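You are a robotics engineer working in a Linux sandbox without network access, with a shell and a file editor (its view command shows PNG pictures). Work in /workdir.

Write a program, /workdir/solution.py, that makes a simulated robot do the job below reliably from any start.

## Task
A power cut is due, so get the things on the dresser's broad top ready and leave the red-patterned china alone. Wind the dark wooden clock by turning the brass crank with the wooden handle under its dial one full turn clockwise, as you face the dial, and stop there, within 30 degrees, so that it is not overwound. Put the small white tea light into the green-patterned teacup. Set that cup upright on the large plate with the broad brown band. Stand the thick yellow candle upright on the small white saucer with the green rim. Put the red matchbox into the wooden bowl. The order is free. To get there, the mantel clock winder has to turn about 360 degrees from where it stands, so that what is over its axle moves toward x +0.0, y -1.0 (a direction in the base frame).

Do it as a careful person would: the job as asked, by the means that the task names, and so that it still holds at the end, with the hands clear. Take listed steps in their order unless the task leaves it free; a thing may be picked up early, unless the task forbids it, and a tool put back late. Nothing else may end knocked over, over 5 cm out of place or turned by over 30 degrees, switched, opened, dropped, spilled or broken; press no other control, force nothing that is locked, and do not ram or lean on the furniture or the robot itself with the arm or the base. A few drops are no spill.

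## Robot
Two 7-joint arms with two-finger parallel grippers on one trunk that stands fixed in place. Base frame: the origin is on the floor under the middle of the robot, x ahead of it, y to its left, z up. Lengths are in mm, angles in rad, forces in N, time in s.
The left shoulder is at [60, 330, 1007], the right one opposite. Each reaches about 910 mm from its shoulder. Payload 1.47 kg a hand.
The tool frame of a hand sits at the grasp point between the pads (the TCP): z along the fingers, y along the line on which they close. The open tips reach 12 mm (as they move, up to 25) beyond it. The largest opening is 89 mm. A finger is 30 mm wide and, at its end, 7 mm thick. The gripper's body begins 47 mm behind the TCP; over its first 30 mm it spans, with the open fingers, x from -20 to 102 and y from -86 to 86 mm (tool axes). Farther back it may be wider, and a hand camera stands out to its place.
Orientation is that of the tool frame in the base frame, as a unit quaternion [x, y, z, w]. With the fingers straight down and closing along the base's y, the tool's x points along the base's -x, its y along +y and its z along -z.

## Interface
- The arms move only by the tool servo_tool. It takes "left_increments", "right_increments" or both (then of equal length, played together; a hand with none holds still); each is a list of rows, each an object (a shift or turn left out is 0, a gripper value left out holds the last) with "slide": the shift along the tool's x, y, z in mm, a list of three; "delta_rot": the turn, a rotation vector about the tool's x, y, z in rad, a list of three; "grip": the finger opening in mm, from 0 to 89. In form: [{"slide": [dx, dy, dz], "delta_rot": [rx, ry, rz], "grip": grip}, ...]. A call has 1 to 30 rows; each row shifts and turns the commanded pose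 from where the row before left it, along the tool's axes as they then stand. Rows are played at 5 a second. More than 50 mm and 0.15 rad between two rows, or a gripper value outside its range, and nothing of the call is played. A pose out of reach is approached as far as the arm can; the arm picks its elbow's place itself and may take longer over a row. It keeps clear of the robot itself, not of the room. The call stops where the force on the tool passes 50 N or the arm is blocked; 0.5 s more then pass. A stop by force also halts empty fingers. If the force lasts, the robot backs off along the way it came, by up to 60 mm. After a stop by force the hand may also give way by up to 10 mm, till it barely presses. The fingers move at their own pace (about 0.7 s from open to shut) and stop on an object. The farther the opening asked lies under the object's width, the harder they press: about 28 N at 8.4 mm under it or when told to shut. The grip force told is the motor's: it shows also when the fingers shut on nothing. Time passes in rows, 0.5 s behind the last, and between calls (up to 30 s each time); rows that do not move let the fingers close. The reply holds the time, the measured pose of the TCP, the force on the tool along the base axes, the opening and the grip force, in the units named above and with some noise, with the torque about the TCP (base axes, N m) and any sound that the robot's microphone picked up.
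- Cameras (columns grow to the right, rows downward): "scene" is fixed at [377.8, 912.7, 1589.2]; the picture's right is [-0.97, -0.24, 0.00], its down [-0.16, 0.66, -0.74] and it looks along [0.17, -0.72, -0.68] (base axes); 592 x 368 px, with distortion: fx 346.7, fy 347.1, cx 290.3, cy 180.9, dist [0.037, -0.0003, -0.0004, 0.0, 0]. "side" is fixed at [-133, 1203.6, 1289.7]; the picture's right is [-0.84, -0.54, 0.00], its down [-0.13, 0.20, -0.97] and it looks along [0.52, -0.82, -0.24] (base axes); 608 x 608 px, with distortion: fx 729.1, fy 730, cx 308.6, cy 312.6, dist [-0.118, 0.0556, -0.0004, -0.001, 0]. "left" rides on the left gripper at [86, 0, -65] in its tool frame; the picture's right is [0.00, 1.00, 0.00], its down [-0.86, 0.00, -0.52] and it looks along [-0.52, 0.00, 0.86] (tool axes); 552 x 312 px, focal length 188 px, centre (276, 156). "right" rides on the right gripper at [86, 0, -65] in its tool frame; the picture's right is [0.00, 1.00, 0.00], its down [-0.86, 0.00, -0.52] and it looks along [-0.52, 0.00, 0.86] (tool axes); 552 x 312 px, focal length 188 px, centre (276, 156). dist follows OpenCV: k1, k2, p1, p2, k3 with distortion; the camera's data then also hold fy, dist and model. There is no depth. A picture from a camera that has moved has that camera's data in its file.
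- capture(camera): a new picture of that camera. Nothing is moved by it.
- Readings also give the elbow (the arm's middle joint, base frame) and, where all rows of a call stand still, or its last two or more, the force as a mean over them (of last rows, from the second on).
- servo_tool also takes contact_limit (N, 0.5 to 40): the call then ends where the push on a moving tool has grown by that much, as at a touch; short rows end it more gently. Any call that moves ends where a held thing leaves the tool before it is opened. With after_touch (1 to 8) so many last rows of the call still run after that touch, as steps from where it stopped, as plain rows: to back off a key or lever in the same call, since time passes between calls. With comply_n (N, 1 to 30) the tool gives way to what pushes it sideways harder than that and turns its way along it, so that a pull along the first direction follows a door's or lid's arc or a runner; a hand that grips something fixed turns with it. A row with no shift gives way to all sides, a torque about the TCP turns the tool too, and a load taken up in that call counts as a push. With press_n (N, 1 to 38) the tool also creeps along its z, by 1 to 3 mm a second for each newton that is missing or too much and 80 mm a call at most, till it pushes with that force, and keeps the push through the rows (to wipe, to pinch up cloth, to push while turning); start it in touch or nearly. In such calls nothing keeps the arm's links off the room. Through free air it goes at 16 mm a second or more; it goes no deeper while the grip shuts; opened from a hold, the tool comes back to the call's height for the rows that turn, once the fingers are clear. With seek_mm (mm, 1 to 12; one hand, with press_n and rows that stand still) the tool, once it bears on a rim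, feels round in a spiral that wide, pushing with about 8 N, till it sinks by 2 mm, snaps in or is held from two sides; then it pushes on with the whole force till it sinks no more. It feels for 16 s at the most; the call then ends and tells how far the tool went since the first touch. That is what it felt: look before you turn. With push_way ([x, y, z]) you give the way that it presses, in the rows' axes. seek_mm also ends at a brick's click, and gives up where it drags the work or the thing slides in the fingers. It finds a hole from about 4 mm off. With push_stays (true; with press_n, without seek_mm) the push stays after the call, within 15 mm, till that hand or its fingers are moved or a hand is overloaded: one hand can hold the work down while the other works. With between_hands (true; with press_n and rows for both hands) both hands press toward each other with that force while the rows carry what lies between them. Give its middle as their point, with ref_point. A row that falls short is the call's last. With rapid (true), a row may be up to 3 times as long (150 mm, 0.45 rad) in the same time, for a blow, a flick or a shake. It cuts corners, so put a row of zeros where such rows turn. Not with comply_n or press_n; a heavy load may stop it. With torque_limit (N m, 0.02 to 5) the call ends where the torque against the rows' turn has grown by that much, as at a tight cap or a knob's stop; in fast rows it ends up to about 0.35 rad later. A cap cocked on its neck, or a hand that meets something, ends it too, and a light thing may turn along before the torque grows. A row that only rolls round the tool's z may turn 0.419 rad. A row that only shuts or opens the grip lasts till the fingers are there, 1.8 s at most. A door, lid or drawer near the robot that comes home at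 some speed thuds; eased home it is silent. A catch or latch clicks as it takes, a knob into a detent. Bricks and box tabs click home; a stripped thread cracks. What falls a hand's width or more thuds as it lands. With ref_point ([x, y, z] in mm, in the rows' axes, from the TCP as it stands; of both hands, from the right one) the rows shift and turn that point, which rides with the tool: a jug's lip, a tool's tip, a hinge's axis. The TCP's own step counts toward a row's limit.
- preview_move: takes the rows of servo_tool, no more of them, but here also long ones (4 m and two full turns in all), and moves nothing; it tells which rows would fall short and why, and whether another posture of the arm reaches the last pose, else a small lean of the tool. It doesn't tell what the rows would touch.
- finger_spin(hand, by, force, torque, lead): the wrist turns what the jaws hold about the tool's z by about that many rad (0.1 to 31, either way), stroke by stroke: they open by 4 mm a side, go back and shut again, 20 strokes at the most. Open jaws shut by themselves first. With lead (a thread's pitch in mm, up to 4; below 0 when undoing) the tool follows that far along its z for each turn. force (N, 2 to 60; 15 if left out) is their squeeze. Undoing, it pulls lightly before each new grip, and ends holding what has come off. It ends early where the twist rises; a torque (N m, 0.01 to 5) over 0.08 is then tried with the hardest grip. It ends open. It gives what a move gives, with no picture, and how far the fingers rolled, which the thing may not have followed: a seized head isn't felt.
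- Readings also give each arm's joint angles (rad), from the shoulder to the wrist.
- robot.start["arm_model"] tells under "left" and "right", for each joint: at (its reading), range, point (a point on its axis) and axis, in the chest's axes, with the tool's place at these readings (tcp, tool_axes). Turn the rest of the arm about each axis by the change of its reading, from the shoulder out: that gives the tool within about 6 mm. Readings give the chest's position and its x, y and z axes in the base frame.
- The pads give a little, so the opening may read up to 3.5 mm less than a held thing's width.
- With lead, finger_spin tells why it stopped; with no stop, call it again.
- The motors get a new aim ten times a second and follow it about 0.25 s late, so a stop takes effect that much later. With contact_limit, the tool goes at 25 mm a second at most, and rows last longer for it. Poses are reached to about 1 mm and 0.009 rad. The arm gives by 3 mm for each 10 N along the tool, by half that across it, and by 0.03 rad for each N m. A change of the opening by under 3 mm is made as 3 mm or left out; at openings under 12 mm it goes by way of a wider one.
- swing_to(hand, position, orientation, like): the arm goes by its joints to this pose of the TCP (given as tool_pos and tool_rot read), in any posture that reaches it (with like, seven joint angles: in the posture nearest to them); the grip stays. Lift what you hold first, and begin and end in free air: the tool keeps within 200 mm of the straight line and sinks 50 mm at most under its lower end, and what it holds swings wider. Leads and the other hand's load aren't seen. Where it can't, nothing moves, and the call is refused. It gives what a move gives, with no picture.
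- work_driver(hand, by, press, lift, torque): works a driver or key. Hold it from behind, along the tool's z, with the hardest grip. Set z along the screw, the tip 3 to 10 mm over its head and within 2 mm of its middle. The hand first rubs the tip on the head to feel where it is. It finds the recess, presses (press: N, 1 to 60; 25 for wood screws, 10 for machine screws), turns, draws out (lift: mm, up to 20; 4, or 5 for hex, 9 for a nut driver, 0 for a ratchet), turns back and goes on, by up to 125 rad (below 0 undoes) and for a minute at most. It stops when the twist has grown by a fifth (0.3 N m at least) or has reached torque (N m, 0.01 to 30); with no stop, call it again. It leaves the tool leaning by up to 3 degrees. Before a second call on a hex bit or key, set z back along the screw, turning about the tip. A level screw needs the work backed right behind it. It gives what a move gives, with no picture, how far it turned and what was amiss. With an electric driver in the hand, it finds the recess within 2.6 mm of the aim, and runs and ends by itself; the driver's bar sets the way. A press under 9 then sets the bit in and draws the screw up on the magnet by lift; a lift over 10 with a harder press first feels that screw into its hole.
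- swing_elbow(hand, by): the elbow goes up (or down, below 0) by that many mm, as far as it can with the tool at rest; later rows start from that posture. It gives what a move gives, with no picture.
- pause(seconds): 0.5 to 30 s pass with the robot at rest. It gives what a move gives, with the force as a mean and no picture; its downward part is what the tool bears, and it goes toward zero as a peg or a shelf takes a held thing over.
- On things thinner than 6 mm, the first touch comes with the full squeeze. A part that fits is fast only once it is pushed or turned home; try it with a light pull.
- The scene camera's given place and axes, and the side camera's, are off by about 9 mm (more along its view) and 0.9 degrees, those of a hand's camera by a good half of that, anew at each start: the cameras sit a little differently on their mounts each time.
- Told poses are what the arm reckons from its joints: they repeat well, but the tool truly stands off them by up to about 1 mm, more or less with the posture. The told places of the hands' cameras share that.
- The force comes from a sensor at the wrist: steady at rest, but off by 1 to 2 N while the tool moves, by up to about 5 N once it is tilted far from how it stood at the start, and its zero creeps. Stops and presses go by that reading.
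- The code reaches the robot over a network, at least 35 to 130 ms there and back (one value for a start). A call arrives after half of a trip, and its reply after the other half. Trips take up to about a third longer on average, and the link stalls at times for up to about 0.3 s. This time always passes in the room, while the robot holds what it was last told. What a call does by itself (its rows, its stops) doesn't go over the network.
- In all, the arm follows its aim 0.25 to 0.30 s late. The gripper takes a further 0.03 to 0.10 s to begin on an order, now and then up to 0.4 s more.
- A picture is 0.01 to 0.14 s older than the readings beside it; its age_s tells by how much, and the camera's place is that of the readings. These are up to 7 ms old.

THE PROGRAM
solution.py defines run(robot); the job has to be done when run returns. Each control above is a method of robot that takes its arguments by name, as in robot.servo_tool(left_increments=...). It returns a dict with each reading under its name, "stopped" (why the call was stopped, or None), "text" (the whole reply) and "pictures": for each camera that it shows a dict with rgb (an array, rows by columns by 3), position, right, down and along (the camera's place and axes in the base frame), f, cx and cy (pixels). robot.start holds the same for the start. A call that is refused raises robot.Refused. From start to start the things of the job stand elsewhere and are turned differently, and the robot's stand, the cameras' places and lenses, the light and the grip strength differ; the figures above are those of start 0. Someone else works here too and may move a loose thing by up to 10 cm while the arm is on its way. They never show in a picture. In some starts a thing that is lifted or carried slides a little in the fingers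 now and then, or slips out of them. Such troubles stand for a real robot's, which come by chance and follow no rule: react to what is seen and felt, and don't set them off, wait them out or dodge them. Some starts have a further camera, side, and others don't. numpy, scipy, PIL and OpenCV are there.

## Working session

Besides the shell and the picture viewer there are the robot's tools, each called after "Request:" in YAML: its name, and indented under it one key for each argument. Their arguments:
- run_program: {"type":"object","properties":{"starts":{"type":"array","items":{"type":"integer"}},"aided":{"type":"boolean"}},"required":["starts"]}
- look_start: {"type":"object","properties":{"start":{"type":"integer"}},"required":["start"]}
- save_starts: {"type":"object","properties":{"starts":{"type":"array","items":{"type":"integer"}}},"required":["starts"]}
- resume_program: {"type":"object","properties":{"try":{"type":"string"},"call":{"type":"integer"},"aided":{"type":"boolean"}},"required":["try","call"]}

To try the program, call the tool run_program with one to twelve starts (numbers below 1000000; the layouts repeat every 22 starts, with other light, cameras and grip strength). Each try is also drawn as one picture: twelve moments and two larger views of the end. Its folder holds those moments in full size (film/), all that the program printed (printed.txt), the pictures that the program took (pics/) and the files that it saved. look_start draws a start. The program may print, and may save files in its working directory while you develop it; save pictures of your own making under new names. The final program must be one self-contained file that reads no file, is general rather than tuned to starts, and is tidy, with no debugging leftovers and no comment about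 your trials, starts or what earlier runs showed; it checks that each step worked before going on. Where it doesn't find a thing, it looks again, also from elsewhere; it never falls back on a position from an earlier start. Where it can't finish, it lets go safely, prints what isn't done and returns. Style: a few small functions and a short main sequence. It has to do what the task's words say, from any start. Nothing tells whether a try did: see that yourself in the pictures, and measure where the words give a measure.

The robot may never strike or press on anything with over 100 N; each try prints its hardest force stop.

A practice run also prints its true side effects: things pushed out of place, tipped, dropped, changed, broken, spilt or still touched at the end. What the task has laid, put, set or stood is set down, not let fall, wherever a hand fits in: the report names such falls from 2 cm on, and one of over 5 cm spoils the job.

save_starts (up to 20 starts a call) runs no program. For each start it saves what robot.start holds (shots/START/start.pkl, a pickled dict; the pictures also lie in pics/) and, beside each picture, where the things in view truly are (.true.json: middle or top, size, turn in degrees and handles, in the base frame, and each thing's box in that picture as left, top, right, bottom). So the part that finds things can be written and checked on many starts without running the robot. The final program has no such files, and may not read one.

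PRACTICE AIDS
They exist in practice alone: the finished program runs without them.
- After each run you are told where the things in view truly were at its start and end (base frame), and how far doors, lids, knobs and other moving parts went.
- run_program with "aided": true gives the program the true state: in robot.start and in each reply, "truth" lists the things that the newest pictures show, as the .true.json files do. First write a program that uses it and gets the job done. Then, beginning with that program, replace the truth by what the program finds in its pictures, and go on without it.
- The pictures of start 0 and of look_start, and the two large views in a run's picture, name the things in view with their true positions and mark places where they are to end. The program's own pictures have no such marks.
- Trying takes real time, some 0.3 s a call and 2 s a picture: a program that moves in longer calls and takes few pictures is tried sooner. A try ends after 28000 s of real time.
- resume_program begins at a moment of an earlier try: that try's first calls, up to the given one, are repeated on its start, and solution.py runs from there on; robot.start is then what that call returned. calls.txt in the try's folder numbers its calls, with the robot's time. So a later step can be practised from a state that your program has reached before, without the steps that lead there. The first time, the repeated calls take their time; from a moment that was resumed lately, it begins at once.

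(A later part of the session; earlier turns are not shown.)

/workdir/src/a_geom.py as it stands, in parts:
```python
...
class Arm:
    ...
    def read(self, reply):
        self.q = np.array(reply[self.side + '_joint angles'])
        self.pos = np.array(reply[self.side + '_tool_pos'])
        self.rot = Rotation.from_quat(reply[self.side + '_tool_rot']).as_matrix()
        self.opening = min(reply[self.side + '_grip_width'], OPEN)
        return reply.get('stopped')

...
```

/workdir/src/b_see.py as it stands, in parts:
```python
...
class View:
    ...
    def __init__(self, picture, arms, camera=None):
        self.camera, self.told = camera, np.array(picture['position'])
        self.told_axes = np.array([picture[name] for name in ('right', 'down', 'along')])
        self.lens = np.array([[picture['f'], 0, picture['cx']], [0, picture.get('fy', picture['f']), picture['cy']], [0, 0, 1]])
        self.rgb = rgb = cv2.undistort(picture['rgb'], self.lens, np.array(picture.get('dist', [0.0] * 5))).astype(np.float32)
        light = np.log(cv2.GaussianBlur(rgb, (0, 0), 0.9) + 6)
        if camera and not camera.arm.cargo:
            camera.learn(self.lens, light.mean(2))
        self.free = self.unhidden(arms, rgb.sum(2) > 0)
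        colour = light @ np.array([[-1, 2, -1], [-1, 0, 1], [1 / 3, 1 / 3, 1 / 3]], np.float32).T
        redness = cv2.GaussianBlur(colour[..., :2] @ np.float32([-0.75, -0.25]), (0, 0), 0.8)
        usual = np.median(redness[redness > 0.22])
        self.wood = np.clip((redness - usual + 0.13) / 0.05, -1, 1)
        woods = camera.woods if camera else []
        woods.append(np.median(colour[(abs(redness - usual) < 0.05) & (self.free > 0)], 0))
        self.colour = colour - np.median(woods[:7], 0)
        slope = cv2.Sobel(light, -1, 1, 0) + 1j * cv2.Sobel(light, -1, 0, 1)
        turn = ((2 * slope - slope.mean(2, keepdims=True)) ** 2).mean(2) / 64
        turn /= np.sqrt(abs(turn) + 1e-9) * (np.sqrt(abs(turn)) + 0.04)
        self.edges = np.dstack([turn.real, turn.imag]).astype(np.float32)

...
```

```bash
cd /workdir; cat src/c_plan.py
```

```text
# ---------------------------------------------------------------- planning

LEVERS = np.array([650, 650, 450, 450, 250, 280, 120])


def detours(arm, ends, count):
    """Random postures round and between two ends that keep the tilt of an end's tool; most are drawn back a little."""
    end = RANDOM.integers(2, size=count)
    spread, share, back, upward = RANDOM.uniform(size=(4, count))
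    q = ends[end]
    q[:, 0] += spread ** 2 * (share * (ends[1 - end, 0] - q[:, 0]) + RANDOM.normal(0, 0.25, count))
    _, _, pos, rot = arm.chain(q)
    pos[:, :2] -= (pos - arm.shoulder)[:, :2] * (np.sqrt(spread) * (0.65 * back - 0.08))[:, None]
    pos[:, 2] += spread ** 2 * (upward - 0.15) * (150 if arm.cargo else 400)
    twist = Rotation.from_rotvec(np.outer(spread * RANDOM.normal(0, 0.3, count), UP)).as_matrix()
    q, reached = arm.solve(pos, twist @ rot, q)
    return q[reached]


def apart(q, other):
    return np.linalg.norm((q - other) * LEVERS, axis=-1)


def route(arm, goal, gaps):
    """The postures that lead to goal with all gaps kept open. Short detours are tried first, and low ones for a load."""
    def clear(start, end):
        room = gaps(np.linspace(start, end, int(apart(start, end) / 14) + 3))
        return (room >= np.minimum(margin, np.minimum(room[0], room[-1])) - 2).all()

    def link(tree, node):
        nearest = sorted(tree[1:], key=lambda path: apart(path[-1], node))[:2]
        return next((path + [node] for path in tree[:1] + nearest if clear(path[-1], node)), None)

    trees = [[[arm.q]], [[goal]]]
    for margin in (18, 14, 10, 8, 6, 6):
        if clear(arm.q, goal):
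            return [goal]
        nodes = detours(arm, np.array([arm.q, goal]), 250)
        nodes = nodes[gaps(nodes).min(1) > 0.7 * margin]
        cost = apart(nodes, arm.q) + apart(nodes, goal) + 5 * bool(arm.cargo) * arm.chain(nodes)[2][:, 2]
        for node in nodes[np.argsort(cost)]:
            there, back = links = [link(tree, node) for tree in trees]
            if there and back:
                return there[1:] + back[-2::-1]
            for tree, path in zip(trees, links):
                tree += [path] if path else []
    raise Setback(f'no clear way for the {arm.side} arm')


DISHES = {'plate': (70, 4), 'saucer': (35, 4), 'bowl': (60, 8)}
Cargo = namedtuple('Cargo', 'name hold outline foot ahead up')
Way = namedtuple('Way', 'cost arm rot stops postures opening option')


class Cell:
    """The robot and what it knows of the dresser and the things on it."""

    def __init__(self, robot):
        self.robot, self.arms = robot, [Arm(robot, 'left'), Arm(robot, 'right')]
        self.cameras = {arm.side: Camera(arm, robot.start['pictures'][arm.side]) for arm in self.arms}
        self.first_views = [View(picture, self.arms, self.cameras.get(name)) for name, picture in robot.start['pictures'].items()]
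        self.poses = {'dresser': find_dresser(self.first_views)}
        self.poses['clutter'] = self.poses['dresser']
        self.rests, self.shunned, self.lost = {}, [], set()

    def other(self, arm):
        return self.arms[1 - self.arms.index(arm)]

    def carrier(self):
        return next((arm for arm in self.arms if arm.cargo), None)

    def things(self, without=()):
        return np.vstack([placed(SHAPES[name], pose) for name, pose in self.poses.items() if name not in without])

    def obstacles(self, arm, other_q, without=()):
        columns = [placed([drum(70, 0, 900), drum(100, 900, 1070)], np.r_[each.shoulder[:2], 0, 0]) for each in self.arms]
        other = [] if other_q is None else [self.other(arm).solids(other_q)]
        return np.vstack([self.things(without), STAND, *columns, *other])

    def ways(self, arm, rot, stops, cost, opening=OPEN, without=()):
        """The feasible ones of many options; in each the hand keeps its axes `rot` and visits a row of `stops`."""
        solids = self.obstacles(arm, self.rests.get(self.other(arm)), without)
        cost, opening = cost + np.zeros(len(rot)), opening + np.zeros(len(rot))
        for axes in self.shunned:
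            cost += 8 * (np.einsum('nij,ij->n', rot, axes) > 2.85)
        near = np.linalg.norm(stops - 247 * rot[:, :, 2] - 76 * rot[:, :, 0] - arm.shoulder, axis=-1).max(0) < 700
        live, q, postures = np.flatnonzero(np.isfinite(cost) & near), None, np.zeros((len(stops), len(rot), 7))
        for stop, posture in zip(stops, postures):
            if not len(live):
                return []
            q, reached = arm.solve(stop[live], rot[live], q)
            posture[live], gaps = q, arm.gaps(q, opening[live], solids)
            strain = q ** 2 @ [0, 0, 0.12, 0, 0.12, 0, 0.04] + 0.5 * np.exp((arm.LOW[3] - q[:, 3]) / 0.15)
            cost[live] += (2 * np.exp(-gaps.clip(0) / 8).sum(1) + strain) / len(stops)
            good = reached & (gaps.min(1) > 0)
            live, q = live[good], q[good]
        cost += apart(postures[0], arm.q) / 8000
        return [Way(cost[i], arm, rot[i], np.array(stops)[:, i], postures[:, i], opening[i], i) for i in live]

    def move(self, arm, goal):
        """Takes the arm to these joint angles. A load stays upright and over the dresser."""
        cargo, dresser = arm.cargo, self.poses['dresser']
        solids = self.obstacles(arm, self.other(arm).q, [cargo.name] if cargo else [])

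        def gaps(q):
            room = arm.gaps(q, arm.opening, solids)
            if not cargo:
                return room
            _, _, pos, rot = arm.chain(q)
            load = distances(pos[:, None] + cargo.outline @ rot.transpose(0, 2, 1), solids).min(1)
            return np.c_[room, load, 450 * ((rot @ cargo.up)[:, 2] - 0.94), to_own(dresser, pos)[:, 0] - 20]

        for q in route(arm, goal, gaps):
            for part in np.linspace(arm.q, q, int(abs(q - arm.q)[:6].max() / 0.8) + 2)[1:]:
                arm.swing(part)

    def rest(self, arm):
        """Folds the arm away beside the dresser."""
        if arm not in self.rests:
            heading = np.radians(np.arange(-75, 76, 15))
            spots = arm.shoulder + turned([230, 0, 230], heading)
            self.rests[arm] = best(self.ways(arm, facing(heading, 0 * heading), [spots], abs(heading + 1.05 * arm.sense))).postures[0]
        if abs(arm.q - self.rests[arm]).max() > 0.2:
            self.move(arm, self.rests[arm])

    def travel(self, way, index):
        """Takes a hand to a stop of its way, with the other arm folded away."""
        arm = way.arm
        self.rest(self.other(arm))
        if not arm.cargo:
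            arm.grip(min(arm.opening, way.opening))
        self.move(arm, way.postures[index])
        if not arm.cargo:
            arm.grip(way.opening)

    def snap(self, arm):
        return View(self.robot.capture(camera=arm.side)['pictures'][arm.side], self.arms, self.cameras[arm.side])

    def look_at(self, point, turn, reach, tilt=0.9):
        """Takes a picture of a point from about this distance, turn from the front and tilt of the hand."""
        carrier = self.carrier()
        swing, lean, farther = grid(np.radians(np.arange(-75, 76, 15)), [0] if carrier else (-0.4, -0.2, 0, 0.2, 0.4), (0.8, 1, 1.2)).T
        camera = np.c_[86 - 0.36 * reach * farther, 0 * farther, 0.93 * reach * farther - 65]
        rot = facing(self.poses['dresser'][3] + turn + swing, (carrier.cargo.hold[0] if carrier else tilt) + lean)
        pos = point - np.einsum('nij,nj->ni', rot, camera)
        cost = swing ** 2 + 4 * lean ** 2 + 4 * (farther - 1) ** 2
        if carrier:
            cost[distances(pos, self.things([carrier.cargo.name])).min(1) < 95] = np.inf
        way = best([way for arm in ([carrier] if carrier else self.arms) for way in self.ways(arm, rot, [pos], cost)])
        self.travel(way, 0)
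        return self.snap(way.arm)

    def looks(self, spots, tilt=0.9):
        """Yields pictures of each (point, distance), first from the front and then from either side."""
        for turn in (0, 0.6, -0.6):
            for point, reach in spots:
                with suppress(Setback):
                    yield self.look_at(point, turn, reach, tilt)

    def overviews(self):
        return [(to_base(self.poses['dresser'], [220, v, 0]), 460) for v in (320, 0, -320)]

    def overlook(self):
        views = list(islice(self.looks(self.overviews()), 3))
        if not views:
            raise Setback('the dresser is out of reach')
        return views

    def sight(self, view, name):
        """The part of a view in which a thing would not be hidden by the arms or by taller things."""
        free = view.free.copy()
        for other in set(self.poses) & set(LOOKS) - {'bowl' if name == 'matchbox' else name}:
            for part in outline(other).reshape(len(SHAPES[other]), -1, 3):
                if outline(other)[:, 2].max() > outline(name)[:, 2].max():
                    view.cover(free, to_base(self.poses[other], part))
        return free

    def hidden(self, view, name):
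        edges = to_base(self.poses[name], LOOKS[name].segments[:, 0])
        return sample(self.sight(view, name), view.project(edges[None])[0]).mean() < 0.3

    def seated(self, name, poses):
        """The poses at the height of what lies under them."""
        poses = np.array(poses)
        poses[..., 2] = TOP
        for dish, (radius, floor) in DISHES.items():
            if dish in self.poses and name in JOBS:
                poses[..., 2] += floor * (np.linalg.norm((poses - self.poses[dish])[..., :2], axis=-1) < radius)
        return poses

    def scorer(self, name, views, look=None):
        """Scores poses of a thing by the views. The clock is expected to face the front."""
        masks, front = [self.sight(view, name) for view in views], self.poses['dresser'][3]
        return lambda poses: (fit(look or LOOKS[name], self.seated(name, poses), views, masks, name not in YAWS)
                              - (name == 'clock') * abs(poses[:, 3] - front))

    def locate(self, name, views, reach=None, look=None):
        """The pose that best explains the views and its score, within reach of the last one or else anywhere."""
        dresser = self.poses['dresser']
        step = np.clip((min(view.centre[2] for view in views) - TOP) / 60, 3, 7) * (2 if name == 'clock' else 1)
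        places = to_base(dresser, grid(np.arange(0, 530, step), np.arange(-500, 500, step), [0]))
        if name == 'vase':
            places = places[distances(places + 20 * UP, self.things([name, 'clutter'])).min(1) > 12]
        if reach:
            away = np.linalg.norm((places - self.poses[name][:3])[:, :2], axis=1)
            places = places[away < away.min() + reach]
        yaws = dresser[3] + YAWS.get(name, np.zeros(1))
        poses = np.c_[np.repeat(places, len(yaws), 0), np.tile(yaws, len(places))]
        pose, score = search(self.scorer(name, views, look), poses, (step, step, 0, np.ptp(yaws[:2])))
        return self.seated(name, pose), score

    def cup_yaw(self, foot, views):
        """Where the handle of a cup at this place points; unless the views are clear, where it pointed before."""
        turns, before = np.arange(-np.pi, np.pi, 0.04), self.poses['cup'][3]
        masks = [self.sight(view, 'cup') for view in views]
        for view, mask in zip(views, masks):
            view.cover(mask, foot + ring(38, 56))
        scores = fit(CUP_HANDLE, np.r_[foot, before] + np.outer(turns, [0, 0, 0, 1]), views, masks)
        scores -= (len(views) == 1) * np.minimum(abs(turns), 0.5)
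        return before + turns[scores.argmax()] * (scores.max() > CUP_HANDLE.least)

    def find(self, name, views, reach=None, look=None):
        """Notes where the views show a thing; tells whether they do."""
        pose, score = self.locate(name, views, reach, look)
        if score < (look or LOOKS[name]).least:
            return False
        before = self.poses[name][3]
        pose[3] = self.cup_yaw(pose[:3], views) if name == 'cup' else before + (name in YAWS) * wrap(2 * (pose[3] - before)) / 2
        self.poses[name] = pose
        return True

    def check(self, name, view):
        """Finds a thing again and gives how far it is from where it was thought to be; too far is a setback."""
        before = self.poses[name]
        if not self.find(name, [view], 120):
            self.lost.add(name)
            raise Setback(f'the {name} is not in sight')
        shift = self.poses[name] - before
        if np.linalg.norm(shift[:2]) > 7 or abs(shift[3]) > 0.15:
            raise Setback(f'the {name} is not where it was')
        return shift[:3]

    def seek(self, name):
        """Looks for a lost thing from one place after another, first where it seemed to be, keeping off the dresser."""
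        if name in self.lost:
            self.poses['clutter'] = self.poses['dresser'] - [0, 0, 140, 0]
            found = any(self.find(name, [view]) for view in self.looks([(self.poses[name][:3], 300)] + self.overviews()))
            del self.poses['clutter']
            if not found:
                raise Setback(f'the {name} is nowhere to be seen')
            self.lost.remove(name)

    def refresh(self, views):
        """Finds each thing again, near its last place if it is there, and seeks those that the views do not show."""
        self.lost = {name for name in LOOKS if name in self.poses and not (self.find(name, views, 25) or self.find(name, views))}
        self.poses.pop('clutter', None)
        for name in sorted(self.lost):
            with suppress(Setback):
                self.seek(name)

    def calibrate(self, views):
        """Tilts the hand cameras so that all views agree on where the things stand."""
        names, sightings = [name for name in LOOKS if name not in ('clock', 'vase', 'saucer')], []
        for index, name in enumerate(names):
            middle = LOOKS[name].segments[0, 0, 2] * UP
            for view in views:
                pose, score = climb(self.scorer(name, [view]), self.poses[name], (5, 5, 0, 0), 5)
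                if score > 1.3:
                    sightings.append((view, index, self.poses[name][:3] + middle, view.project(pose[:3] + middle)[0]))

        def errors(values):
            for camera, tilt in zip(self.cameras.values(), values[:6].reshape(2, 3)):
                camera.tilt = Rotation.from_rotvec(0.006 * tilt).as_matrix()
            shifts = np.c_[20 * values[6:].reshape(-1, 2), np.zeros(len(names))]
            return np.concatenate([values] + [(view.project(point + shifts[index])[0] - pixel) / 0.4 for view, index, point, pixel in sightings])
        errors(least_squares(errors, np.zeros(6 + 2 * len(names)), loss='soft_l1').x)

    def clock_views(self):
        return self.looks([(to_base(self.poses['clock'], [-20, 0, 100]), 280)], 1.35)

    def read_crank(self, expected):
        """Looks at the clock from the front; gives the angle of its crank, within half a turn of the expected one."""
        angles = expected + np.arange(-np.pi, np.pi, 0.02)
        for view in self.clock_views():
            if self.find('clock', [view], 120, CLOCK_FACE):
                self.poses['crank'] = self.poses['clock']
                scores = crank_fit(view, self.poses['clock'], angles)
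                if scores.max() > 1.2:
                    return angles[scores.argmax()]
        raise Setback('the crank is not to be seen')

    def survey(self):
        """Finds the things from above, keeping high over the dresser until they are known."""
        views = self.overlook()
        for name in LOOKS:
            self.poses[name] = self.locate(name, views)[0]
        self.poses['crank'] = self.poses['clock']
        views += islice(self.clock_views(), 1)
        self.calibrate(views + [view for view in self.first_views if view.camera])
        self.poses['dresser'] = find_dresser(views, self.poses['dresser'])
        self.refresh(views)


def best(ways):
    if not ways:
        raise Setback('out of reach')
    return min(ways, key=lambda way: way.cost)
```

```bash
cd /workdir; cat src/d_task.py; cat dev/build.sh dev/patch_log.py
```

```text
# ---------------------------------------------------------------- moving things

Job = namedtuple('Job', 'goal seat rise drops width height bite slack tilt')
JOBS = {
    'tea light': Job('cup', seat=37, rise=40, drops=[0], width=38, height=13, bite=7, slack=4.5, tilt=20),
    'matchbox': Job('bowl', seat=8, rise=52, drops=[0, 5, 11, 18], width=37, height=13, bite=10, slack=10, tilt=60),
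    'cup': Job('plate', seat=4, rise=30, drops=[0], width=75, height=57, bite=24, slack=14, tilt=60),
    'candle': Job('saucer', seat=4, rise=26, drops=[0], width=60, height=70, bite=20, slack=20, tilt=60),
}
NEAR = {'plate': 35, 'saucer': 18, 'bowl': 48}
HEADINGS = np.radians(np.arange(-180, 180, 10))
BACK = 70
LIFT = 24


def hold_point(name, foot, rot, width):
    """Where the TCP is when fingers with these axes hold a thing that stands at foot."""
    job = JOBS[name]
    height = np.maximum(job.height, 3 + abs(rot[:, 2]) @ [15, 0, job.bite])
    return foot + np.outer(height, UP) - (fingertip(width) - job.bite)[:, None] * rot[:, :, 2]


def grasps(cell, arm, name, pose):
    """Ways to grasp a thing, with their (tilt, width); each visits the grasp, a pose drawn back and one lifted."""
    job = JOBS[name]
    turn, tilt, short = grid(HEADINGS, np.radians(np.r_[0:job.tilt + 1:5]), [0, 12] if name == 'matchbox' else [0]).T
    width, room, cost = job.width + 0 * turn, 26, (tilt * 60 / job.tilt) ** 2 + short / 12
    if name == 'matchbox':
        lengthwise = abs(np.sin(turn)) > 0.75
        askew = np.arcsin(abs(np.where(lengthwise, np.cos(turn), np.sin(turn))))
        width, room, cost = np.where(lengthwise, 60, 37), 24 + 38 * askew, cost + askew ** 2 * np.where(lengthwise, 25, 8) + short * lengthwise
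    if name == 'cup':
        cost = cost + np.where(abs(np.sin(turn)) > 0.75, np.inf, np.sin(turn) ** 4)
    heading = turn + (pose[3] if name in ('matchbox', 'cup') else 0)
    rot = facing(heading, tilt)
    pos = hold_point(name, pose[:3] - short[:, None] * turned([1, 0, 0], heading), rot, width)
    found = cell.ways(arm, rot, [pos, pos - BACK * rot[:, :, 2], pos + LIFT * UP], cost, np.minimum(width + room, OPEN), [name])
    return [way._replace(option=(tilt[way.option], width[way.option])) for way in found]


def landings(cell, arm, name, spot, holds):
    """Ways to set a thing, held with one of these (tilt, width), on a spot of the dresser or, if None, on its goal."""
    job = JOBS[name]
    foot, rise, drops = (cell.poses[job.goal][:3] + job.seat * UP, job.rise, job.drops) if spot is None else (spot[:3], LIFT, [0])
    heading, hold, drop = grid(HEADINGS, np.arange(len(holds)), drops).T
    tilt, width = np.array(holds)[hold.astype(int)].T
    rot = facing(heading, tilt)
    seated = hold_point(name, foot, rot, width)
    pos = seated + np.outer(drop, UP)
    found = cell.ways(arm, rot, [pos, pos - BACK * rot[:, :, 2], seated + rise * UP], (drop / 13) ** 2, width + job.slack, [name])
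    return [way._replace(option=(tilt[way.option], width[way.option], drop[way.option])) for way in found]


def moves(cell, name, pose, spot):
    """The grasps of a thing at pose with which the same hand can also set it down."""
    found = []
    for arm in cell.arms:
        picks = grasps(cell, arm, name, pose)
        sets = landings(cell, arm, name, spot, sorted({pick.option for pick in picks})) if picks else []
        found += [pick._replace(cost=pick.cost + min(costs)) for pick in picks
                  if (costs := [way.cost for way in sets if way.option[:2] == pick.option])]
    return found


def free_spots(cell, name, near):
    """Bare places on the dresser, roomy ones near a point first."""
    spots = to_base(cell.poses['dresser'], grid(np.arange(70, 300, 50), np.arange(-400, 401, 50), [0]))
    room = distances(spots + 8 * UP, cell.things([name])[2:]).min(1)
    order = np.argsort(np.linalg.norm(spots - near, axis=1) - 3 * np.minimum(room, 90))
    return [np.r_[spots[i], cell.poses['dresser'][3]] for i in order if room[i] > 48]


def plan_move(cell, name):
    """The best grasp and where it leads: to the goal (None), or to a spot from which that is easier to reach."""
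    def cost(ways):
        return min([way.cost for way in ways], default=np.inf)
    pose, goal = cell.poses[name], cell.poses[JOBS[name].goal]
    first, via = moves(cell, name, pose, None), None
    total = cost(first)
    least = cost([way for arm in cell.arms for way in landings(cell, arm, name, None, [
        (tilt, JOBS[name].width) for tilt in np.radians(np.r_[0:JOBS[name].tilt + 1:5])])])
    for count, spot in enumerate(free_spots(cell, name, (pose[:3] + goal[:3]) / 2)[:20]):
        if total < least + 4 + count / 2 or np.isinf(least):
            break
        there = moves(cell, name, pose, spot)
        if there and (both := cost(there) + cost(moves(cell, name, spot, None)) + 1) < total:
            first, via, total = there, spot, both
    return best(first), via


def pick_up(cell, grasp, name):
    """Closes in on a thing, looking at it on the way, grips it and lifts it."""
    arm, (tilt, width), target = grasp.arm, grasp.option, grasp.stops[0]
    cell.travel(grasp, 1)
    try:
        for back in (BACK, BACK / 2):
            target = target + cell.check(name, cell.snap(arm))
            if arm.slide(*(target - np.outer([back, back - BACK / 2], grasp.rot[:, 2])), step=6, contact_limit=4):
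                cell.shunned.append(grasp.rot)
                raise Setback(f'the fingers met something beside the {name}')
        arm.grip(width - 12)
        if abs(arm.opening - width) > 6:
            cell.shunned.append(grasp.rot)
            raise Setback(f'the {name} was missed')
    except Setback:
        arm.grip(grasp.opening)
        arm.slide(grasp.stops[1], step=12)
        raise
    pose = cell.poses[name]
    arm.cargo = Cargo(name, (tilt, width), (to_base(pose, outline(name)) - arm.pos) @ arm.rot,
                      *np.vstack([pose[:3] - arm.pos, turned([1, 0, 0], pose[3]), UP]) @ arm.rot)
    with suppress(Setback):
        arm.slide(arm.pos + LIFT * UP, step=8)


def aim(cell, landing, goal):
    """With the load over its goal, tells how far off the goal is. If the load hides it, looks from farther away."""
    view = cell.snap(landing.arm)
    if cell.hidden(view, goal):
        view = next(cell.looks([(cell.poses[goal][:3], 260)]), view)
        cell.travel(landing, 2)
    return cell.check(goal, view)


def release(cell, arm, opening):
    cell.poses[arm.cargo.name], arm.cargo = arm.cargo_pose(), None
    arm.grip(opening)


def set_down(cell, arm, spot):
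    """Lowers the load on a spot of the dresser or, if None, on its goal, lets go and looks at the result."""
    name, goal = arm.cargo.name, JOBS[arm.cargo.name].goal if spot is None else None
    cell.seek(goal)
    landing = best(landings(cell, arm, name, spot, [arm.cargo.hold]))
    cell.travel(landing, 2)
    target, back, above = landing.stops + (aim(cell, landing, goal) if goal else 0)
    arm.slide(above)
    arm.slide(target - (0 if goal == 'cup' or landing.option[2] else 10) * UP, step=3, contact_limit=3)
    if not arm.holds() or arm.pos[2] > target[2] + 16:
        cell.shunned.append(landing.rot)
        arm.slide(above)
        raise Setback(f'the {name} did not come down as planned')
    release(cell, arm, landing.opening)
    if goal == 'cup':
        arm.grip(28)
    arm.slide(arm.pos + back - target, step=12)
    view = cell.snap(arm)
    if goal == 'cup' and cell.locate('cup', [view], 6, IN_CUP)[1] > IN_CUP.least:
        del cell.poses[name]
    else:
        cell.check(name, view)


def deliver(cell, arm, spot):
    """Sets the load down as planned or else on a bare place; at worst, lowers it where it is until it touches."""
    name = arm.cargo.name
    for place in [spot] * 3 + free_spots(cell, name, arm.pos)[:15]:
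        if arm.cargo and arm.holds():
            with reported(name):
                set_down(cell, arm, place)
    if arm.cargo:
        print(f'{name}: ' + ('no place to set it down' if arm.holds() else 'slipped out of the fingers'))
        cell.lost.add(name)
        if arm.holds():
            with suppress(Setback):
                arm.slide(arm.pos + (TOP - 10 - arm.cargo_pose()[2]) * UP, step=5, contact_limit=3)
        release(cell, arm, arm.opening + 8 * arm.holds())
        cell.poses[name] = cell.seated(name, cell.poses[name])


def is_on(cell, name, dish):
    return name not in cell.lost and np.linalg.norm((cell.poses[name] - cell.poses[dish])[:2]) < NEAR[dish]


def put(cell, name):
    """Brings a thing to its goal, starting over after a setback; tells whether it is there."""
    goal, cell.shunned = JOBS[name].goal, []
    for _ in range(8):
        if name not in cell.poses or (goal != 'cup' and is_on(cell, name, goal)):
            return True
        with reported(name):
            cell.seek(name)
            cell.seek(goal)
            if goal == 'saucer' and is_on(cell, 'cup', goal):
                raise Setback('the saucer is not free')
            if goal == 'cup' or not is_on(cell, name, goal):
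                grasp, spot = plan_move(cell, name)
                pick_up(cell, grasp, name)
                deliver(cell, grasp.arm, spot)
    return False


# ---------------------------------------------------------------- winding

PADDLE = 14


def pusher(clock, rot, angle):
    """Where the TCP is when the fingertips, with each of these tool axes, lie just behind the handle."""
    ahead = turned([0, np.cos(angle), np.sin(angle)], clock[3])
    behind = HANDLE + abs(ahead @ rot) @ [15, PADDLE / 2 + 7, 11]
    return to_base(clock, handle_at(angle, -73)) - np.outer(behind, ahead) - (fingertip(PADDLE) - 12) * rot[:, :, 2]


def handle_gap(clock, pos, rot, angle):
    balls = to_own(clock, hand_balls(pos, rot, PADDLE))
    return (np.linalg.norm(balls - handle_at(angle, balls[..., 0].clip(-86, 0)), axis=2) - HAND[:, 3]).min(1) - HANDLE


def strokes(cell, start, end):
    """Ways to push the handle from one angle to another; each begins drawn back and ends backed off."""
    clock = cell.poses['clock']
    turn, tilt = grid(np.radians(np.arange(-100, 101, 10)), np.radians(np.arange(16, 81, 8))).T
    rot, angles = facing(clock[3] + turn, tilt), np.linspace(start, end, int((end - start) / 0.5) + 2)
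    pushing = [pusher(clock, rot, angle) for angle in angles]
    enter, leave = pusher(clock, rot, start - 0.4), pusher(clock, rot, end - 0.25)
    overlap = -np.min([handle_gap(clock, pos, rot, angle) for pos, angle in zip(pushing, angles)], 0)
    passing = np.min([handle_gap(clock, pos - back * rot[:, :, 2], rot, angle) for back in range(0, 61, 20)
                      for pos, angle in ((enter, start), (leave, end))], 0)
    cost = np.where((overlap < 5) & (passing > 1), (overlap.clip(0) / 4) ** 2 + 3 / passing.clip(1), np.inf)
    stops = [enter - 75 * rot[:, :, 2], enter, *pushing, leave, leave - 75 * rot[:, :, 2]]
    return [way for arm in cell.arms for way in cell.ways(arm, rot, stops, cost, PADDLE, ['crank'])]


def plan_stroke(cell, start, goal):
    """The longest easy stroke toward the goal angle, at most half a turn, and where it ends."""
    options = []
    for end in {goal if goal - start < arc + 0.1 else min(start + arc, goal - 0.6) for arc in np.arange(0.5, 3.4, 0.4)}:
        options += [way._replace(cost=way.cost + 2 * (min(goal, start + 3.3) - end), option=end) for way in strokes(cell, start, end)]
    return best(options)


def push(cell, stroke, start):
    """Pushes the handle round with the fingertips and draws them back."""
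    arm, rot, end, clock = stroke.arm, stroke.rot[None], stroke.option, cell.poses['clock']
    angles = np.linspace(start - 0.4, end, int((end - start) / 0.12) + 4)
    path = np.array([pusher(clock, rot, angle)[0] for angle in angles])
    cell.travel(stroke, 0)
    try:
        stopped = arm.slide(stroke.stops[0], path[0], step=6, contact_limit=4)
        if not stopped:
            stopped = arm.slide(*path[1:], contact_limit=10)
            reached = angles[np.linalg.norm(path - arm.pos, axis=1).argmin()]
            arm.slide(pusher(clock, rot, reached - 0.25)[0], step=4)
    finally:
        arm.slide(arm.pos - 75 * stroke.rot[:, 2], step=12)
    if stopped:
        raise Setback('the fingers were stopped')


def wind(cell):
    """Turns the crank once round, looking at it after each stroke; tells whether it stands where it should."""
    angle, cell.shunned = cell.read_crank(0), []
    goal = angle + 2 * np.pi
    for _ in range(10):
        if angle > goal - 0.25:
            break
        stroke = plan_stroke(cell, angle, goal - 0.05)
        with reported('clock'):
            push(cell, stroke, angle)
        before, angle = angle, cell.read_crank((angle + stroke.option) / 2)
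        if angle < before + 0.2:
            cell.shunned.append(stroke.rot)
    return abs(angle - goal) < 0.5


def run(robot):
    cell, undone = Cell(robot), [*JOBS, 'clock']
    with reported('dresser'):
        cell.survey()
        undone = [name for name in JOBS if not put(cell, name)] + ['clock']
        with reported('clock'):
            if wind(cell):
                undone.pop()
        cell.refresh(cell.overlook())
        undone = [name for name in JOBS if not put(cell, name)] + [name for name in undone if name not in JOBS]
    for arm in cell.arms:
        with reported(arm.side + ' arm'):
            cell.rest(arm)
    print('Not done: ' + ', '.join(undone) if undone else 'All done.')
cd /workdir; cat src/[a-e]_*.py > solution.py; for p in "$@"; do cat dev/patch_$p.py >> solution.py; done; python -m py_compile solution.py && rm -rf __pycache__; wc -l solution.py


# ---- dev only
import pickle, time
NAMES={'tea light':'tea light','teacup':'cup','saucer':'saucer','brown-rimmed plate':'plate','candle':'candle','matchbox':'matchbox','wooden dish':'bowl','pencil vase':'vase'}
def truth_poses(things):
    out={}
    for t in things:
        if t['centre'][2]>1100: continue
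        if t['name']=='mantel clock winder':
            out['clock']=np.r_[t['pivot'][:2],TOP,np.arctan2(t['axis'][1],t['axis'][0])]; out['crank']=np.radians(t['now'])
        elif t['name'] in NAMES:
            p=np.r_[t['centre'][:2],t['foot_top_z'][0],np.radians(t['yaw'])]
            if t['name']=='teacup': p[:3]=to_base(p,[-13,0,0])
            out[NAMES[t['name']]]=p
    return out
class Rec:
    def __init__(s,robot):
        s.robot=robot;s.start=robot.start;s.Refused=robot.Refused;s.log=[];s.truth=truth_poses(robot.start.get('truth',[]));s.t0=time.time()
    def __getattr__(s,name):
        def call(**k):
            r=getattr(s.robot,name)(**k);s.log.append((name,k,r));s.truth.update(truth_poses(r.get('truth') or []))
            if name=='swing_to':
                e=np.array(r[k['hand']+'_joint angles'])-k['like']
                if abs(e[[1,3,4,5,6]]).max()>.08: print('   swing off',e.round(2))
            if r.get('stopped') and not (k.get('contact_limit')==3): print('   stop',len(s.log),name,k.get('contact_limit'),r['stopped'][:110])
            return r
        return call
_find=Cell.find;_read=Cell.read_crank;_locate=Cell.locate;_release=release;_plan=plan_move
def locate(self,*a):
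    self.last=_locate(self,*a);return self.last
def find(self,name,views,reach=None,look=None):
    ok=_find(self,name,views,reach,look);T=self.robot.truth.get(name);e=self.last[0]-(T if T is not None else self.last[0])
    d=np.linalg.norm(e[:2]);least=(look or LOOKS[name]).least
    if name=='cup' and T is not None and ok and abs(wrap(self.poses[name][3]-T[3]))>.2:print('   handle off',len(self.robot.log),round(np.degrees(wrap(self.poses[name][3]-T[3]))))
    if not ok or d>(4.5 if len(views)==1 else 12) or self.last[1]<least+.04:print('   find',len(self.robot.log),name,len(views),reach,ok,'err',e[:3].round().tolist(),'score',round(self.last[1],2))
    return ok
def read_crank(self,expected):
    a=_read(self,expected);print('   crank',round(np.degrees(a)),round(np.degrees(self.robot.truth.get('crank',0))));return a
def plan_move(cell,name):
    g,spot=_plan(cell,name);print('   plan',len(cell.robot.log),name,g.arm.side,round(np.degrees(g.option[0])),g.option[1],round(g.cost,1),'relay'*(spot is not None));return g,spot
Cell.find=find;Cell.read_crank=read_crank;Cell.locate=locate
CELL=[];_init=Cell.__init__
def init(self,r):
    CELL.append(self);_init(self,r)
Cell.__init__=init
_run=run
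def run(robot):
    rec=Rec(robot)
    try:_run(rec);rec.capture(camera='scene')
    finally:
        print('calls',len(rec.log),'real',round(time.time()-rec.t0),'cpu',round(time.process_time()))
        pickle.dump({k:c.tilt for k,c in CELL[0].cameras.items()},open('tilt.pkl','wb'))
        pickle.dump((robot.start,rec.log),open('log.pkl','wb'))
```

```bash
cd /workdir; python - <<'E'
import re
s=open('src/b_see.py').read()
s=s.replace("""        usual = np.median(redness[redness > 0.22])
""","""        usual = np.median(np.r_[redness[redness > 0.22], 0.4])
""")
s=s.replace("""        woods.append(np.median(colour[(abs(redness - usual) < 0.05) & (self.free > 0)], 0))
        self.colour = colour - np.median(woods[:7], 0)
""","""        wood = colour[(abs(redness - usual) < 0.05) & (self.free > 0)]
        woods.append(np.median(wood if len(wood) else colour.reshape(-1, 3), 0))
        self.colour = colour - np.median(woods[:7], 0)
""")
open('src/b_see.py','w').write(s)
E
sh dev/build.sh log
```

```text
1121 solution.py
```

Request:
run_program:
  starts: [36,28,29,30,31,32]
  aided: true

```text
start 36: the program ran to its end; ended at 390 s after 220 calls; force stops 0; side effects: none; picture: runs/012_start36/film.png
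truly, at the start (base frame, mm): mantel clock winder middle [520.0, 430.0, 951.0], turned to 0.0 degrees (shut 0.0, open 360.0); tea light middle [510.0, 312.0, 907.0], turned 4.0 degrees; teacup middle [622.0, 37.0, 932.0], turned 10.0 degrees; brown-rimmed plate middle [832.0, -93.0, 908.0], turned 96.0 degrees; candle middle [556.0, -236.0, 945.0], turned -131.0 degrees; saucer middle [611.0, 35.0, 905.0], turned 8.0 degrees; matchbox middle [550.0, -327.0, 908.0], turned -97.0 degrees; wooden dish middle [911.0, 255.0, 923.0], turned -4.0 degrees
truly, at the end (base frame, mm): mantel clock winder middle [520.0, 429.0, 951.0], turned to 357.0 degrees (shut 0.0, open 360.0); tea light middle [835.0, -93.0, 918.0], turned 21.0 degrees; teacup middle [844.0, -98.0, 932.0], turned -27.0 degrees; brown-rimmed plate middle [832.0, -93.0, 908.0], turned 96.0 degrees; candle middle [612.0, 34.0, 949.0], turned -91.0 degrees; saucer middle [611.0, 35.0, 905.0], turned 8.0 degrees; matchbox middle [910.0, 257.0, 916.0], turned -63.0 degrees; wooden dish middle [911.0, 255.0, 923.0], turned -4.0 degrees
truly, parts that move: mantel clock winder turns from 0 (shut) to 360 (open) degrees: 0 at the start, 0 to 357 on the way, 357 at the end; dresser left drawer slides from 0 (shut) to 336 (open) mm: 0 at the start, 0 to 0 on the way, 0 at the end; dresser right drawer slides from 0 (shut) to 336 (open) mm: 0 at the start, 0 to 0 on the way, 0 at the end
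   plan 19 tea light left 5 38.0 4.8 
   plan 39 matchbox left 60 60 5.6 
matchbox: the matchbox was missed
   plan 51 matchbox right 20 37 1.4 relay
matchbox: the matchbox is not where it was
   plan 61 matchbox right 10 37 1.1 relay
   plan 76 matchbox left 55 60 6.3 
   plan 101 cup right 55 75.0 1.9 
cup: the cup is not where it was
   plan 123 cup right 55 75.0 1.7 
cup: the cup is not where it was
   plan 127 cup right 55 75.0 1.7 
   plan 144 candle right 10 60.0 0.2 
   crank 0 0
   crank 122 122
   crank 310 311
   crank 356 357
All done.
calls 220 real 444 cpu 50

start 28: the program ran to its end; ended at 610 s after 435 calls; force stops 0; side effects: teacup was let fall 3 cm into its place; picture: runs/012_start28/film.png
truly, at the start (base frame, mm): mantel clock winder middle [584.0, 790.0, 951.0], turned to 0.0 degrees (shut 0.0, open 360.0); tea light middle [691.0, 597.0, 907.0], turned -115.0 degrees; teacup middle [686.0, 397.0, 932.0], turned 10.0 degrees; brown-rimmed plate middle [750.0, 230.0, 908.0], turned 0.0 degrees; candle middle [774.0, -19.0, 945.0], turned 1.0 degrees; saucer middle [675.0, 395.0, 905.0], turned 8.0 degrees; matchbox middle [896.0, 163.0, 908.0], turned -103.0 degrees; wooden dish middle [882.0, 536.0, 923.0], turned 15.0 degrees
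truly, at the end (base frame, mm): mantel clock winder middle [584.0, 785.0, 952.0], turned to 347.4 degrees (shut 0.0, open 360.0); tea light middle [738.0, 245.0, 916.0], turned -114.0 degrees; teacup middle [749.0, 243.0, 932.0], turned -11.0 degrees; brown-rimmed plate middle [750.0, 230.0, 908.0], turned 0.0 degrees; candle middle [675.0, 391.0, 949.0], turned 51.0 degrees; saucer middle [675.0, 395.0, 905.0], turned 8.0 degrees; matchbox middle [882.0, 535.0, 916.0], turned -80.0 degrees; wooden dish middle [882.0, 536.0, 923.0], turned 15.0 degrees
truly, parts that move: mantel clock winder turns from 0 (shut) to 360 (open) degrees: 0 at the start, 0 to 347.4 on the way, 347.4 at the end; dresser left drawer slides from 0 (shut) to 336 (open) mm: 0 at the start, 0 to 0 on the way, 0 at the end; dresser right drawer slides from 0 (shut) to 336 (open) mm: 0 at the start, 0 to 0 on the way, 0 at the end
None True err [-69.0, 276.0, -9.0] score 1.43
   plan 341 tea light left 10 38.0 1.5 
   find 345 tea light 1 120 False err [-104.0, 363.0, -9.0] score 1.25
tea light: the tea light is not in sight
   find 350 tea light 1 None False err [36.0, 23.0, -5.0] score 1.29
   find 353 tea light 1 None False err [-67.0, 277.0, -9.0] score 1.32
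   find 355 tea light 1 None False err [-126.0, 5.0, -9.0] score 1.33
   find 357 tea light 1 None False err [-42.0, 123.0, -5.0] score 1.31
   find 359 tea light 1 None True err [-153.0, 114.0, -9.0] score 1.44
   plan 359 tea light left 10 38.0 1.9 
   find 363 tea light 1 120 False err [-124.0, 38.0, -9.0] score 1.23
tea light: the tea light is not in sight
   find 368 tea light 1 None False err [5.0, 33.0, -5.0] score 1.34
   find 371 tea light 1 None True err [-68.0, 277.0, -9.0] score 1.39
   plan 371 tea light left 10 38.0 1.5 
   find 375 tea light 1 120 False err [-77.0, 393.0, -9.0] score 1.17
tea light: the tea light is not in sight
   find 380 tea light 1 None False err [100.0, 227.0, -9.0] score 1.28
   find 383 tea light 1 None False err [-69.0, 276.0, -9.0] score 1.29
   find 385 tea light 1 None False err [-11.0, 34.0, -5.0] score 1.3
   find 387 tea light 1 None False err [-11.0, 26.0, -5.0] score 1.29
   find 389 tea light 1 None False err [-153.0, 119.0, -9.0] score 1.25
   find 391 tea light 1 None True err [20.0, 249.0, -9.0] score 1.39
   plan 391 tea light left 10 38.0 1.8 
   find 395 tea light 1 120 False err [-27.0, 135.0, -9.0] score 1.27
tea light: the tea light is not in sight
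   find 400 tea light 1 None False err [-30.0, 26.0, -5.0] score 1.32
   find 403 tea light 1 None False err [-68.0, 279.0, -9.0] score 1.28
   find 405 tea light 1 None False err [-125.0, 5.0, -9.0] score 1.37
   find 407 tea light 1 None False err [-15.0, 24.0, -5.0] score 1.3
   find 409 tea light 1 None False err [-119.0, 513.0, -9.0] score 1.27
   find 411 tea light 1 None False err [17.0, 245.0, -9.0] score 1.22
   find 413 tea light 1 None False err [-37.0, 6.0, -5.0] score 1.36
   find 418 tea light 1 None False err [-78.0, 111.0, -9.0] score 1.3
   find 423 tea light 1 None False err [-21.0, -70.0, -5.0] score 1.35
   find 427 tea light 1 None False err [55.0, -102.0, -9.0] score 1.31
   find 429 tea light 1 None False err [-37.0, -23.0, -5.0] score 1.25
   find 432 tea light 1 None False err [-13.0, 25.0, -5.0] score 1.31
tea light: the tea light is nowhere to be seen
Not done: tea light
calls 435 real 630 cpu 79

start 29: the program ran to its end; ended at 248 s after 153 calls; force stops 0; side effects: none; picture: runs/012_start29/film.png
truly, at the start (base frame, mm): mantel clock winder middle [741.0, 58.0, 951.0], turned to 0.0 degrees (shut 0.0, open 360.0); tea light middle [572.0, -153.0, 907.0], turned 178.0 degrees; teacup middle [536.0, -293.0, 932.0], turned -35.0 degrees; brown-rimmed plate middle [553.0, -618.0, 908.0], turned 125.0 degrees; candle middle [347.0, -564.0, 945.0], turned -32.0 degrees; saucer middle [527.0, -286.0, 905.0], turned -37.0 degrees; matchbox middle [356.0, -371.0, 908.0], turned -114.0 degrees; wooden dish middle [751.0, -391.0, 923.0], turned 25.0 degrees; teacup middle [557.0, -729.0, 1202.0], turned -165.0 degrees; saucer middle [568.0, -726.0, 1176.0], turned -116.0 degrees; teacup middle [660.0, -627.0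, 1202.0], turned -162.0 degrees; saucer middle [670.0, -624.0, 1176.0], turned -125.0 degrees; drinking glass middle [569.0, -626.0, 1520.0], turned -108.0 degrees; dresser right glass door middle [542.0, -511.0, 1626.0], turned to 0.0 degrees (shut 0.0, open 100.0); teacup middle [762.0, -524.0, 1202.0], turned -165.0 degrees; saucer middle [773.0, -521.0, 1176.0], turned -73.0 degrees
truly, at the end (base frame, mm): mantel clock winder middle [740.0, 56.0, 951.0], turned to 355.2 degrees (shut 0.0, open 360.0); tea light middle [552.0, -618.0, 918.0], turned 109.0 degrees; teacup middle [560.0, -626.0, 932.0], turned -48.0 degrees; brown-rimmed plate middle [553.0, -618.0, 908.0], turned 125.0 degrees; candle middle [526.0, -287.0, 949.0], turned 8.0 degrees; saucer middle [527.0, -286.0, 905.0], turned -37.0 degrees; matchbox middle [750.0, -391.0, 916.0], turned -40.0 degrees; wooden dish middle [751.0, -391.0, 923.0], turned 25.0 degrees; teacup middle [557.0, -729.0, 1202.0], turned -165.0 degrees; saucer middle [568.0, -726.0, 1176.0], turned -116.0 degrees
truly, parts that move: mantel clock winder turns from 0 (shut) to 360 (open) degrees: 0 at the start, 0 to 355.2 on the way, 355.2 at the end; dresser right glass door turns from 0 (shut) to 100 (open) degrees: 0 at the start, 0 to 0 on the way, 0 at the end; dresser right drawer slides from 0 (shut) to 336 (open) mm: 0 at the start, 0 to 0 on the way, 0 at the end; dresser left drawer slides from 0 (shut) to 336 (open) mm: 0 at the start, 0 to 0 on the way, 0 at the end
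   plan 14 tea light right 0 38.0 1.1 
tea light: the tea light is not where it was
   plan 25 tea light right 0 38.0 0.9 
   plan 42 matchbox right 25 37 1.6 
   plan 59 cup right 55 75.0 2.1 
   plan 84 candle right 0 60.0 0.1 
   crank -2 0
   crank 195 195
   crank 354 355
All done.
calls 153 real 263 cpu 34

start 30: the program ran to its end; ended at 304 s after 171 calls; force stops 0; side effects: none; picture: runs/012_start30/film.png
truly, at the start (base frame, mm): mantel clock winder middle [541.0, 330.0, 951.0], turned to 0.0 degrees (shut 0.0, open 360.0); tea light middle [524.0, -130.0, 907.0], turned 150.0 degrees; teacup middle [643.0, -63.0, 932.0], turned 10.0 degrees; brown-rimmed plate middle [707.0, -230.0, 908.0], turned 0.0 degrees; candle middle [528.0, -264.0, 945.0], turned -140.0 degrees; saucer middle [632.0, -65.0, 905.0], turned 8.0 degrees; matchbox middle [849.0, -378.0, 908.0], turned 90.0 degrees; wooden dish middle [822.0, 93.0, 923.0], turned 94.0 degrees; mantel clock middle [637.0, 330.0, 1022.0], turned -90.0 degrees
truly, at the end (base frame, mm): mantel clock winder middle [541.0, 325.0, 952.0], turned to 347.7 degrees (shut 0.0, open 360.0); tea light middle [708.0, -231.0, 918.0], turned 128.0 degrees; teacup middle [717.0, -223.0, 932.0], turned 39.0 degrees; brown-rimmed plate middle [707.0, -230.0, 908.0], turned 0.0 degrees; candle middle [632.0, -66.0, 949.0], turned -121.0 degrees; saucer middle [632.0, -65.0, 905.0], turned 8.0 degrees; matchbox middle [819.0, 92.0, 916.0], turned -159.0 degrees; wooden dish middle [822.0, 93.0, 923.0], turned 94.0 degrees
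truly, parts that move: mantel clock winder turns from 0 (shut) to 360 (open) degrees: 0 at the start, 0 to 347.7 on the way, 347.7 at the end; dresser right drawer slides from 0 (shut) to 336 (open) mm: 0 at the start, 0 to 0 on the way, 0 at the end; dresser left drawer slides from 0 (shut) to 336 (open) mm: 0 at the start, 0 to 0 on the way, 0 at the end
   plan 16 tea light right 0 38.0 1.2 
   plan 34 matchbox right 50 37 7.3 
matchbox: the matchbox was missed
   plan 43 matchbox right 50 37 15.5 
matchbox: the matchbox was missed
   plan 51 matchbox right 50 37 22.9 
   find 53 matchbox 1 120 True err [-4.0, 2.0, 0.0] score 1.47
matchbox: the matchbox is not where it was
   plan 54 matchbox right 55 37 22.1 
matchbox: the matchbox is not where it was
   plan 74 cup right 10 75.0 0.3 
   plan 92 candle right 5 60.0 0.1 
   find 111 clock 1 120 True err [-10.0, -2.0, 0.0] score 1.59
   crank 0 0
   swing off [-0.   -0.    0.02  0.    0.09  0.   -0.09]
   crank 129 116
   find 142 clock 1 120 True err [-12.0, -3.0, 0.0] score 1.59
   crank 317 315
   crank 346 348
All done.
calls 171 real 355 cpu 56

start 31: the program ran to its end; ended at 277 s after 156 calls; force stops 0; side effects: none; picture: runs/012_start31/film.png
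truly, at the start (base frame, mm): mantel clock winder middle [484.0, 290.0, 951.0], turned to 0.0 degrees (shut 0.0, open 360.0); tea light middle [552.0, 65.0, 907.0], turned -35.0 degrees; teacup middle [586.0, -103.0, 932.0], turned 10.0 degrees; brown-rimmed plate middle [784.0, -268.0, 908.0], turned -82.0 degrees; candle middle [537.0, -493.0, 945.0], turned 174.0 degrees; saucer middle [575.0, -105.0, 905.0], turned 8.0 degrees; matchbox middle [785.0, -466.0, 908.0], turned 88.0 degrees; wooden dish middle [784.0, 23.0, 923.0], turned 148.0 degrees; mantel clock middle [580.0, 290.0, 1022.0], turned -90.0 degrees; pencil middle [702.0, 210.0, 993.0], turned 180.0 degrees; pencil middle [715.0, 197.0, 993.0], turned -90.0 degrees; pencil middle [715.0, 223.0, 993.0], turned 90.0 degrees; pencil middle [728.0, 210.0, 993.0], turned 0.0 degrees; pencil vase middle [715.0, 210.0, 963.0], turned 0.0 degrees
truly, at the end (base frame, mm): mantel clock winder middle [484.0, 285.0, 952.0], turned to 348.7 degrees (shut 0.0, open 360.0); tea light middle [786.0, -268.0, 918.0], turned -89.0 degrees; teacup middle [796.0, -270.0, 932.0], turned -11.0 degrees; brown-rimmed plate middle [784.0, -268.0, 908.0], turned -81.0 degrees; candle middle [577.0, -104.0, 949.0], turned -123.0 degrees; saucer middle [575.0, -105.0, 905.0], turned 8.0 degrees; matchbox middle [786.0, 23.0, 916.0], turned -160.0 degrees; wooden dish middle [784.0, 23.0, 923.0], turned 148.0 degrees
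truly, parts that move: mantel clock winder turns from 0 (shut) to 360 (open) degrees: 0 at the start, 0 to 348.7 on the way, 348.7 at the end; dresser right drawer slides from 0 (shut) to 336 (open) mm: 0 at the start, 0 to 0 on the way, 0 at the end; dresser left drawer slides from 0 (shut) to 336 (open) mm: 0 at the start, 0 to 0 on the way, 0 at the end
   plan 23 tea light right 0 38.0 1.2 
   plan 46 matchbox right 45 37 3.5 
matchbox: the matchbox is not where it was
   plan 63 cup right 40 75.0 0.9 
   find 79 cup 1 120 True err [-15.0, 3.0, 0.0] score 1.43
cup: the cup is not where it was
   plan 79 candle right 0 60.0 0.1 
   crank -6 0
   swing off [-0.01 -0.    0.03  0.02  0.11  0.   -0.1 ]
   find 113 clock 1 120 True err [-8.0, -1.0, 0.0] score 1.58
   crank 129 113
   crank 281 312
   crank 344 349
   handle off 153 146
All done.
calls 156 real 280 cpu 34

start 32: the program ran to its end; ended at 258 s after 145 calls; force stops 0; side effects: none; picture: runs/012_start32/film.png
truly, at the start (base frame, mm): mantel clock winder middle [708.0, 24.0, 951.0], turned to 0.0 degrees (shut 0.0, open 360.0); tea light middle [606.0, -265.0, 907.0], turned -135.0 degrees; teacup middle [503.0, -326.0, 932.0], turned -35.0 degrees; brown-rimmed plate middle [366.0, -505.0, 908.0], turned 38.0 degrees; candle middle [212.0, -643.0, 945.0], turned -116.0 degrees; saucer middle [494.0, -319.0, 905.0], turned -37.0 degrees; matchbox middle [531.0, -686.0, 908.0], turned 69.0 degrees; wooden dish middle [791.0, -517.0, 923.0], turned -40.0 degrees; teacup middle [589.0, -698.0, 1202.0], turned -162.0 degrees; saucer middle [600.0, -694.0, 1176.0], turned -125.0 degrees; teacup middle [486.0, -800.0, 1202.0], turned -165.0 degrees; teacup middle [691.0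, -595.0, 1202.0], turned -165.0 degrees; saucer middle [497.0, -797.0, 1176.0], turned -116.0 degrees; saucer middle [702.0, -592.0, 1176.0], turned -73.0 degrees
truly, at the end (base frame, mm): mantel clock winder middle [707.0, 23.0, 951.0], turned to 356.6 degrees (shut 0.0, open 360.0); tea light middle [367.0, -507.0, 918.0], turned 173.0 degrees; teacup middle [377.0, -513.0, 932.0], turned -35.0 degrees; brown-rimmed plate middle [366.0, -505.0, 908.0], turned 38.0 degrees; candle middle [497.0, -319.0, 949.0], turned -6.0 degrees; saucer middle [494.0, -319.0, 905.0], turned -37.0 degrees; matchbox middle [792.0, -515.0, 916.0], turned 150.0 degrees; wooden dish middle [791.0, -517.0, 923.0], turned -40.0 degrees; teacup middle [486.0, -800.0, 1202.0], turned -165.0 degrees; saucer middle [497.0, -797.0, 1176.0], turned -116.0 degrees
truly, parts that move: mantel clock winder turns from 0 (shut) to 360 (open) degrees: 0 at the start, 0 to 356.6 on the way, 356.6 at the end; dresser right glass door turns from 0 (shut) to 100 (open) degrees: 0 at the start, 0 to 0 on the way, 0 at the end; dresser right drawer slides from 0 (shut) to 336 (open) mm: 0 at the start, 0 to 0 on the way, 0 at the end; dresser left drawer slides from 0 (shut) to 336 (open) mm: 0 at the start, 0 to 0 on the way, 0 at the end
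   plan 15 tea light right 0 38.0 1.1 
   plan 38 matchbox right 55 37 3.9 
matchbox: the right arm refused a move: it found no way there; nothing moved
matchbox: the matchbox is not where it was
   plan 61 cup right 0 75.0 0.3 
   plan 79 candle right 0 60.0 0.1 
   crank -5 0
   crank 192 192
   swing off [ 0.03 -0.   -0.05  0.   -0.13 -0.    0.12]
   swing off [-0.03  0.    0.05 -0.01  0.11  0.01 -0.1 ]
   crank 355 357
All done.
calls 144 real 308 cpu 39
```

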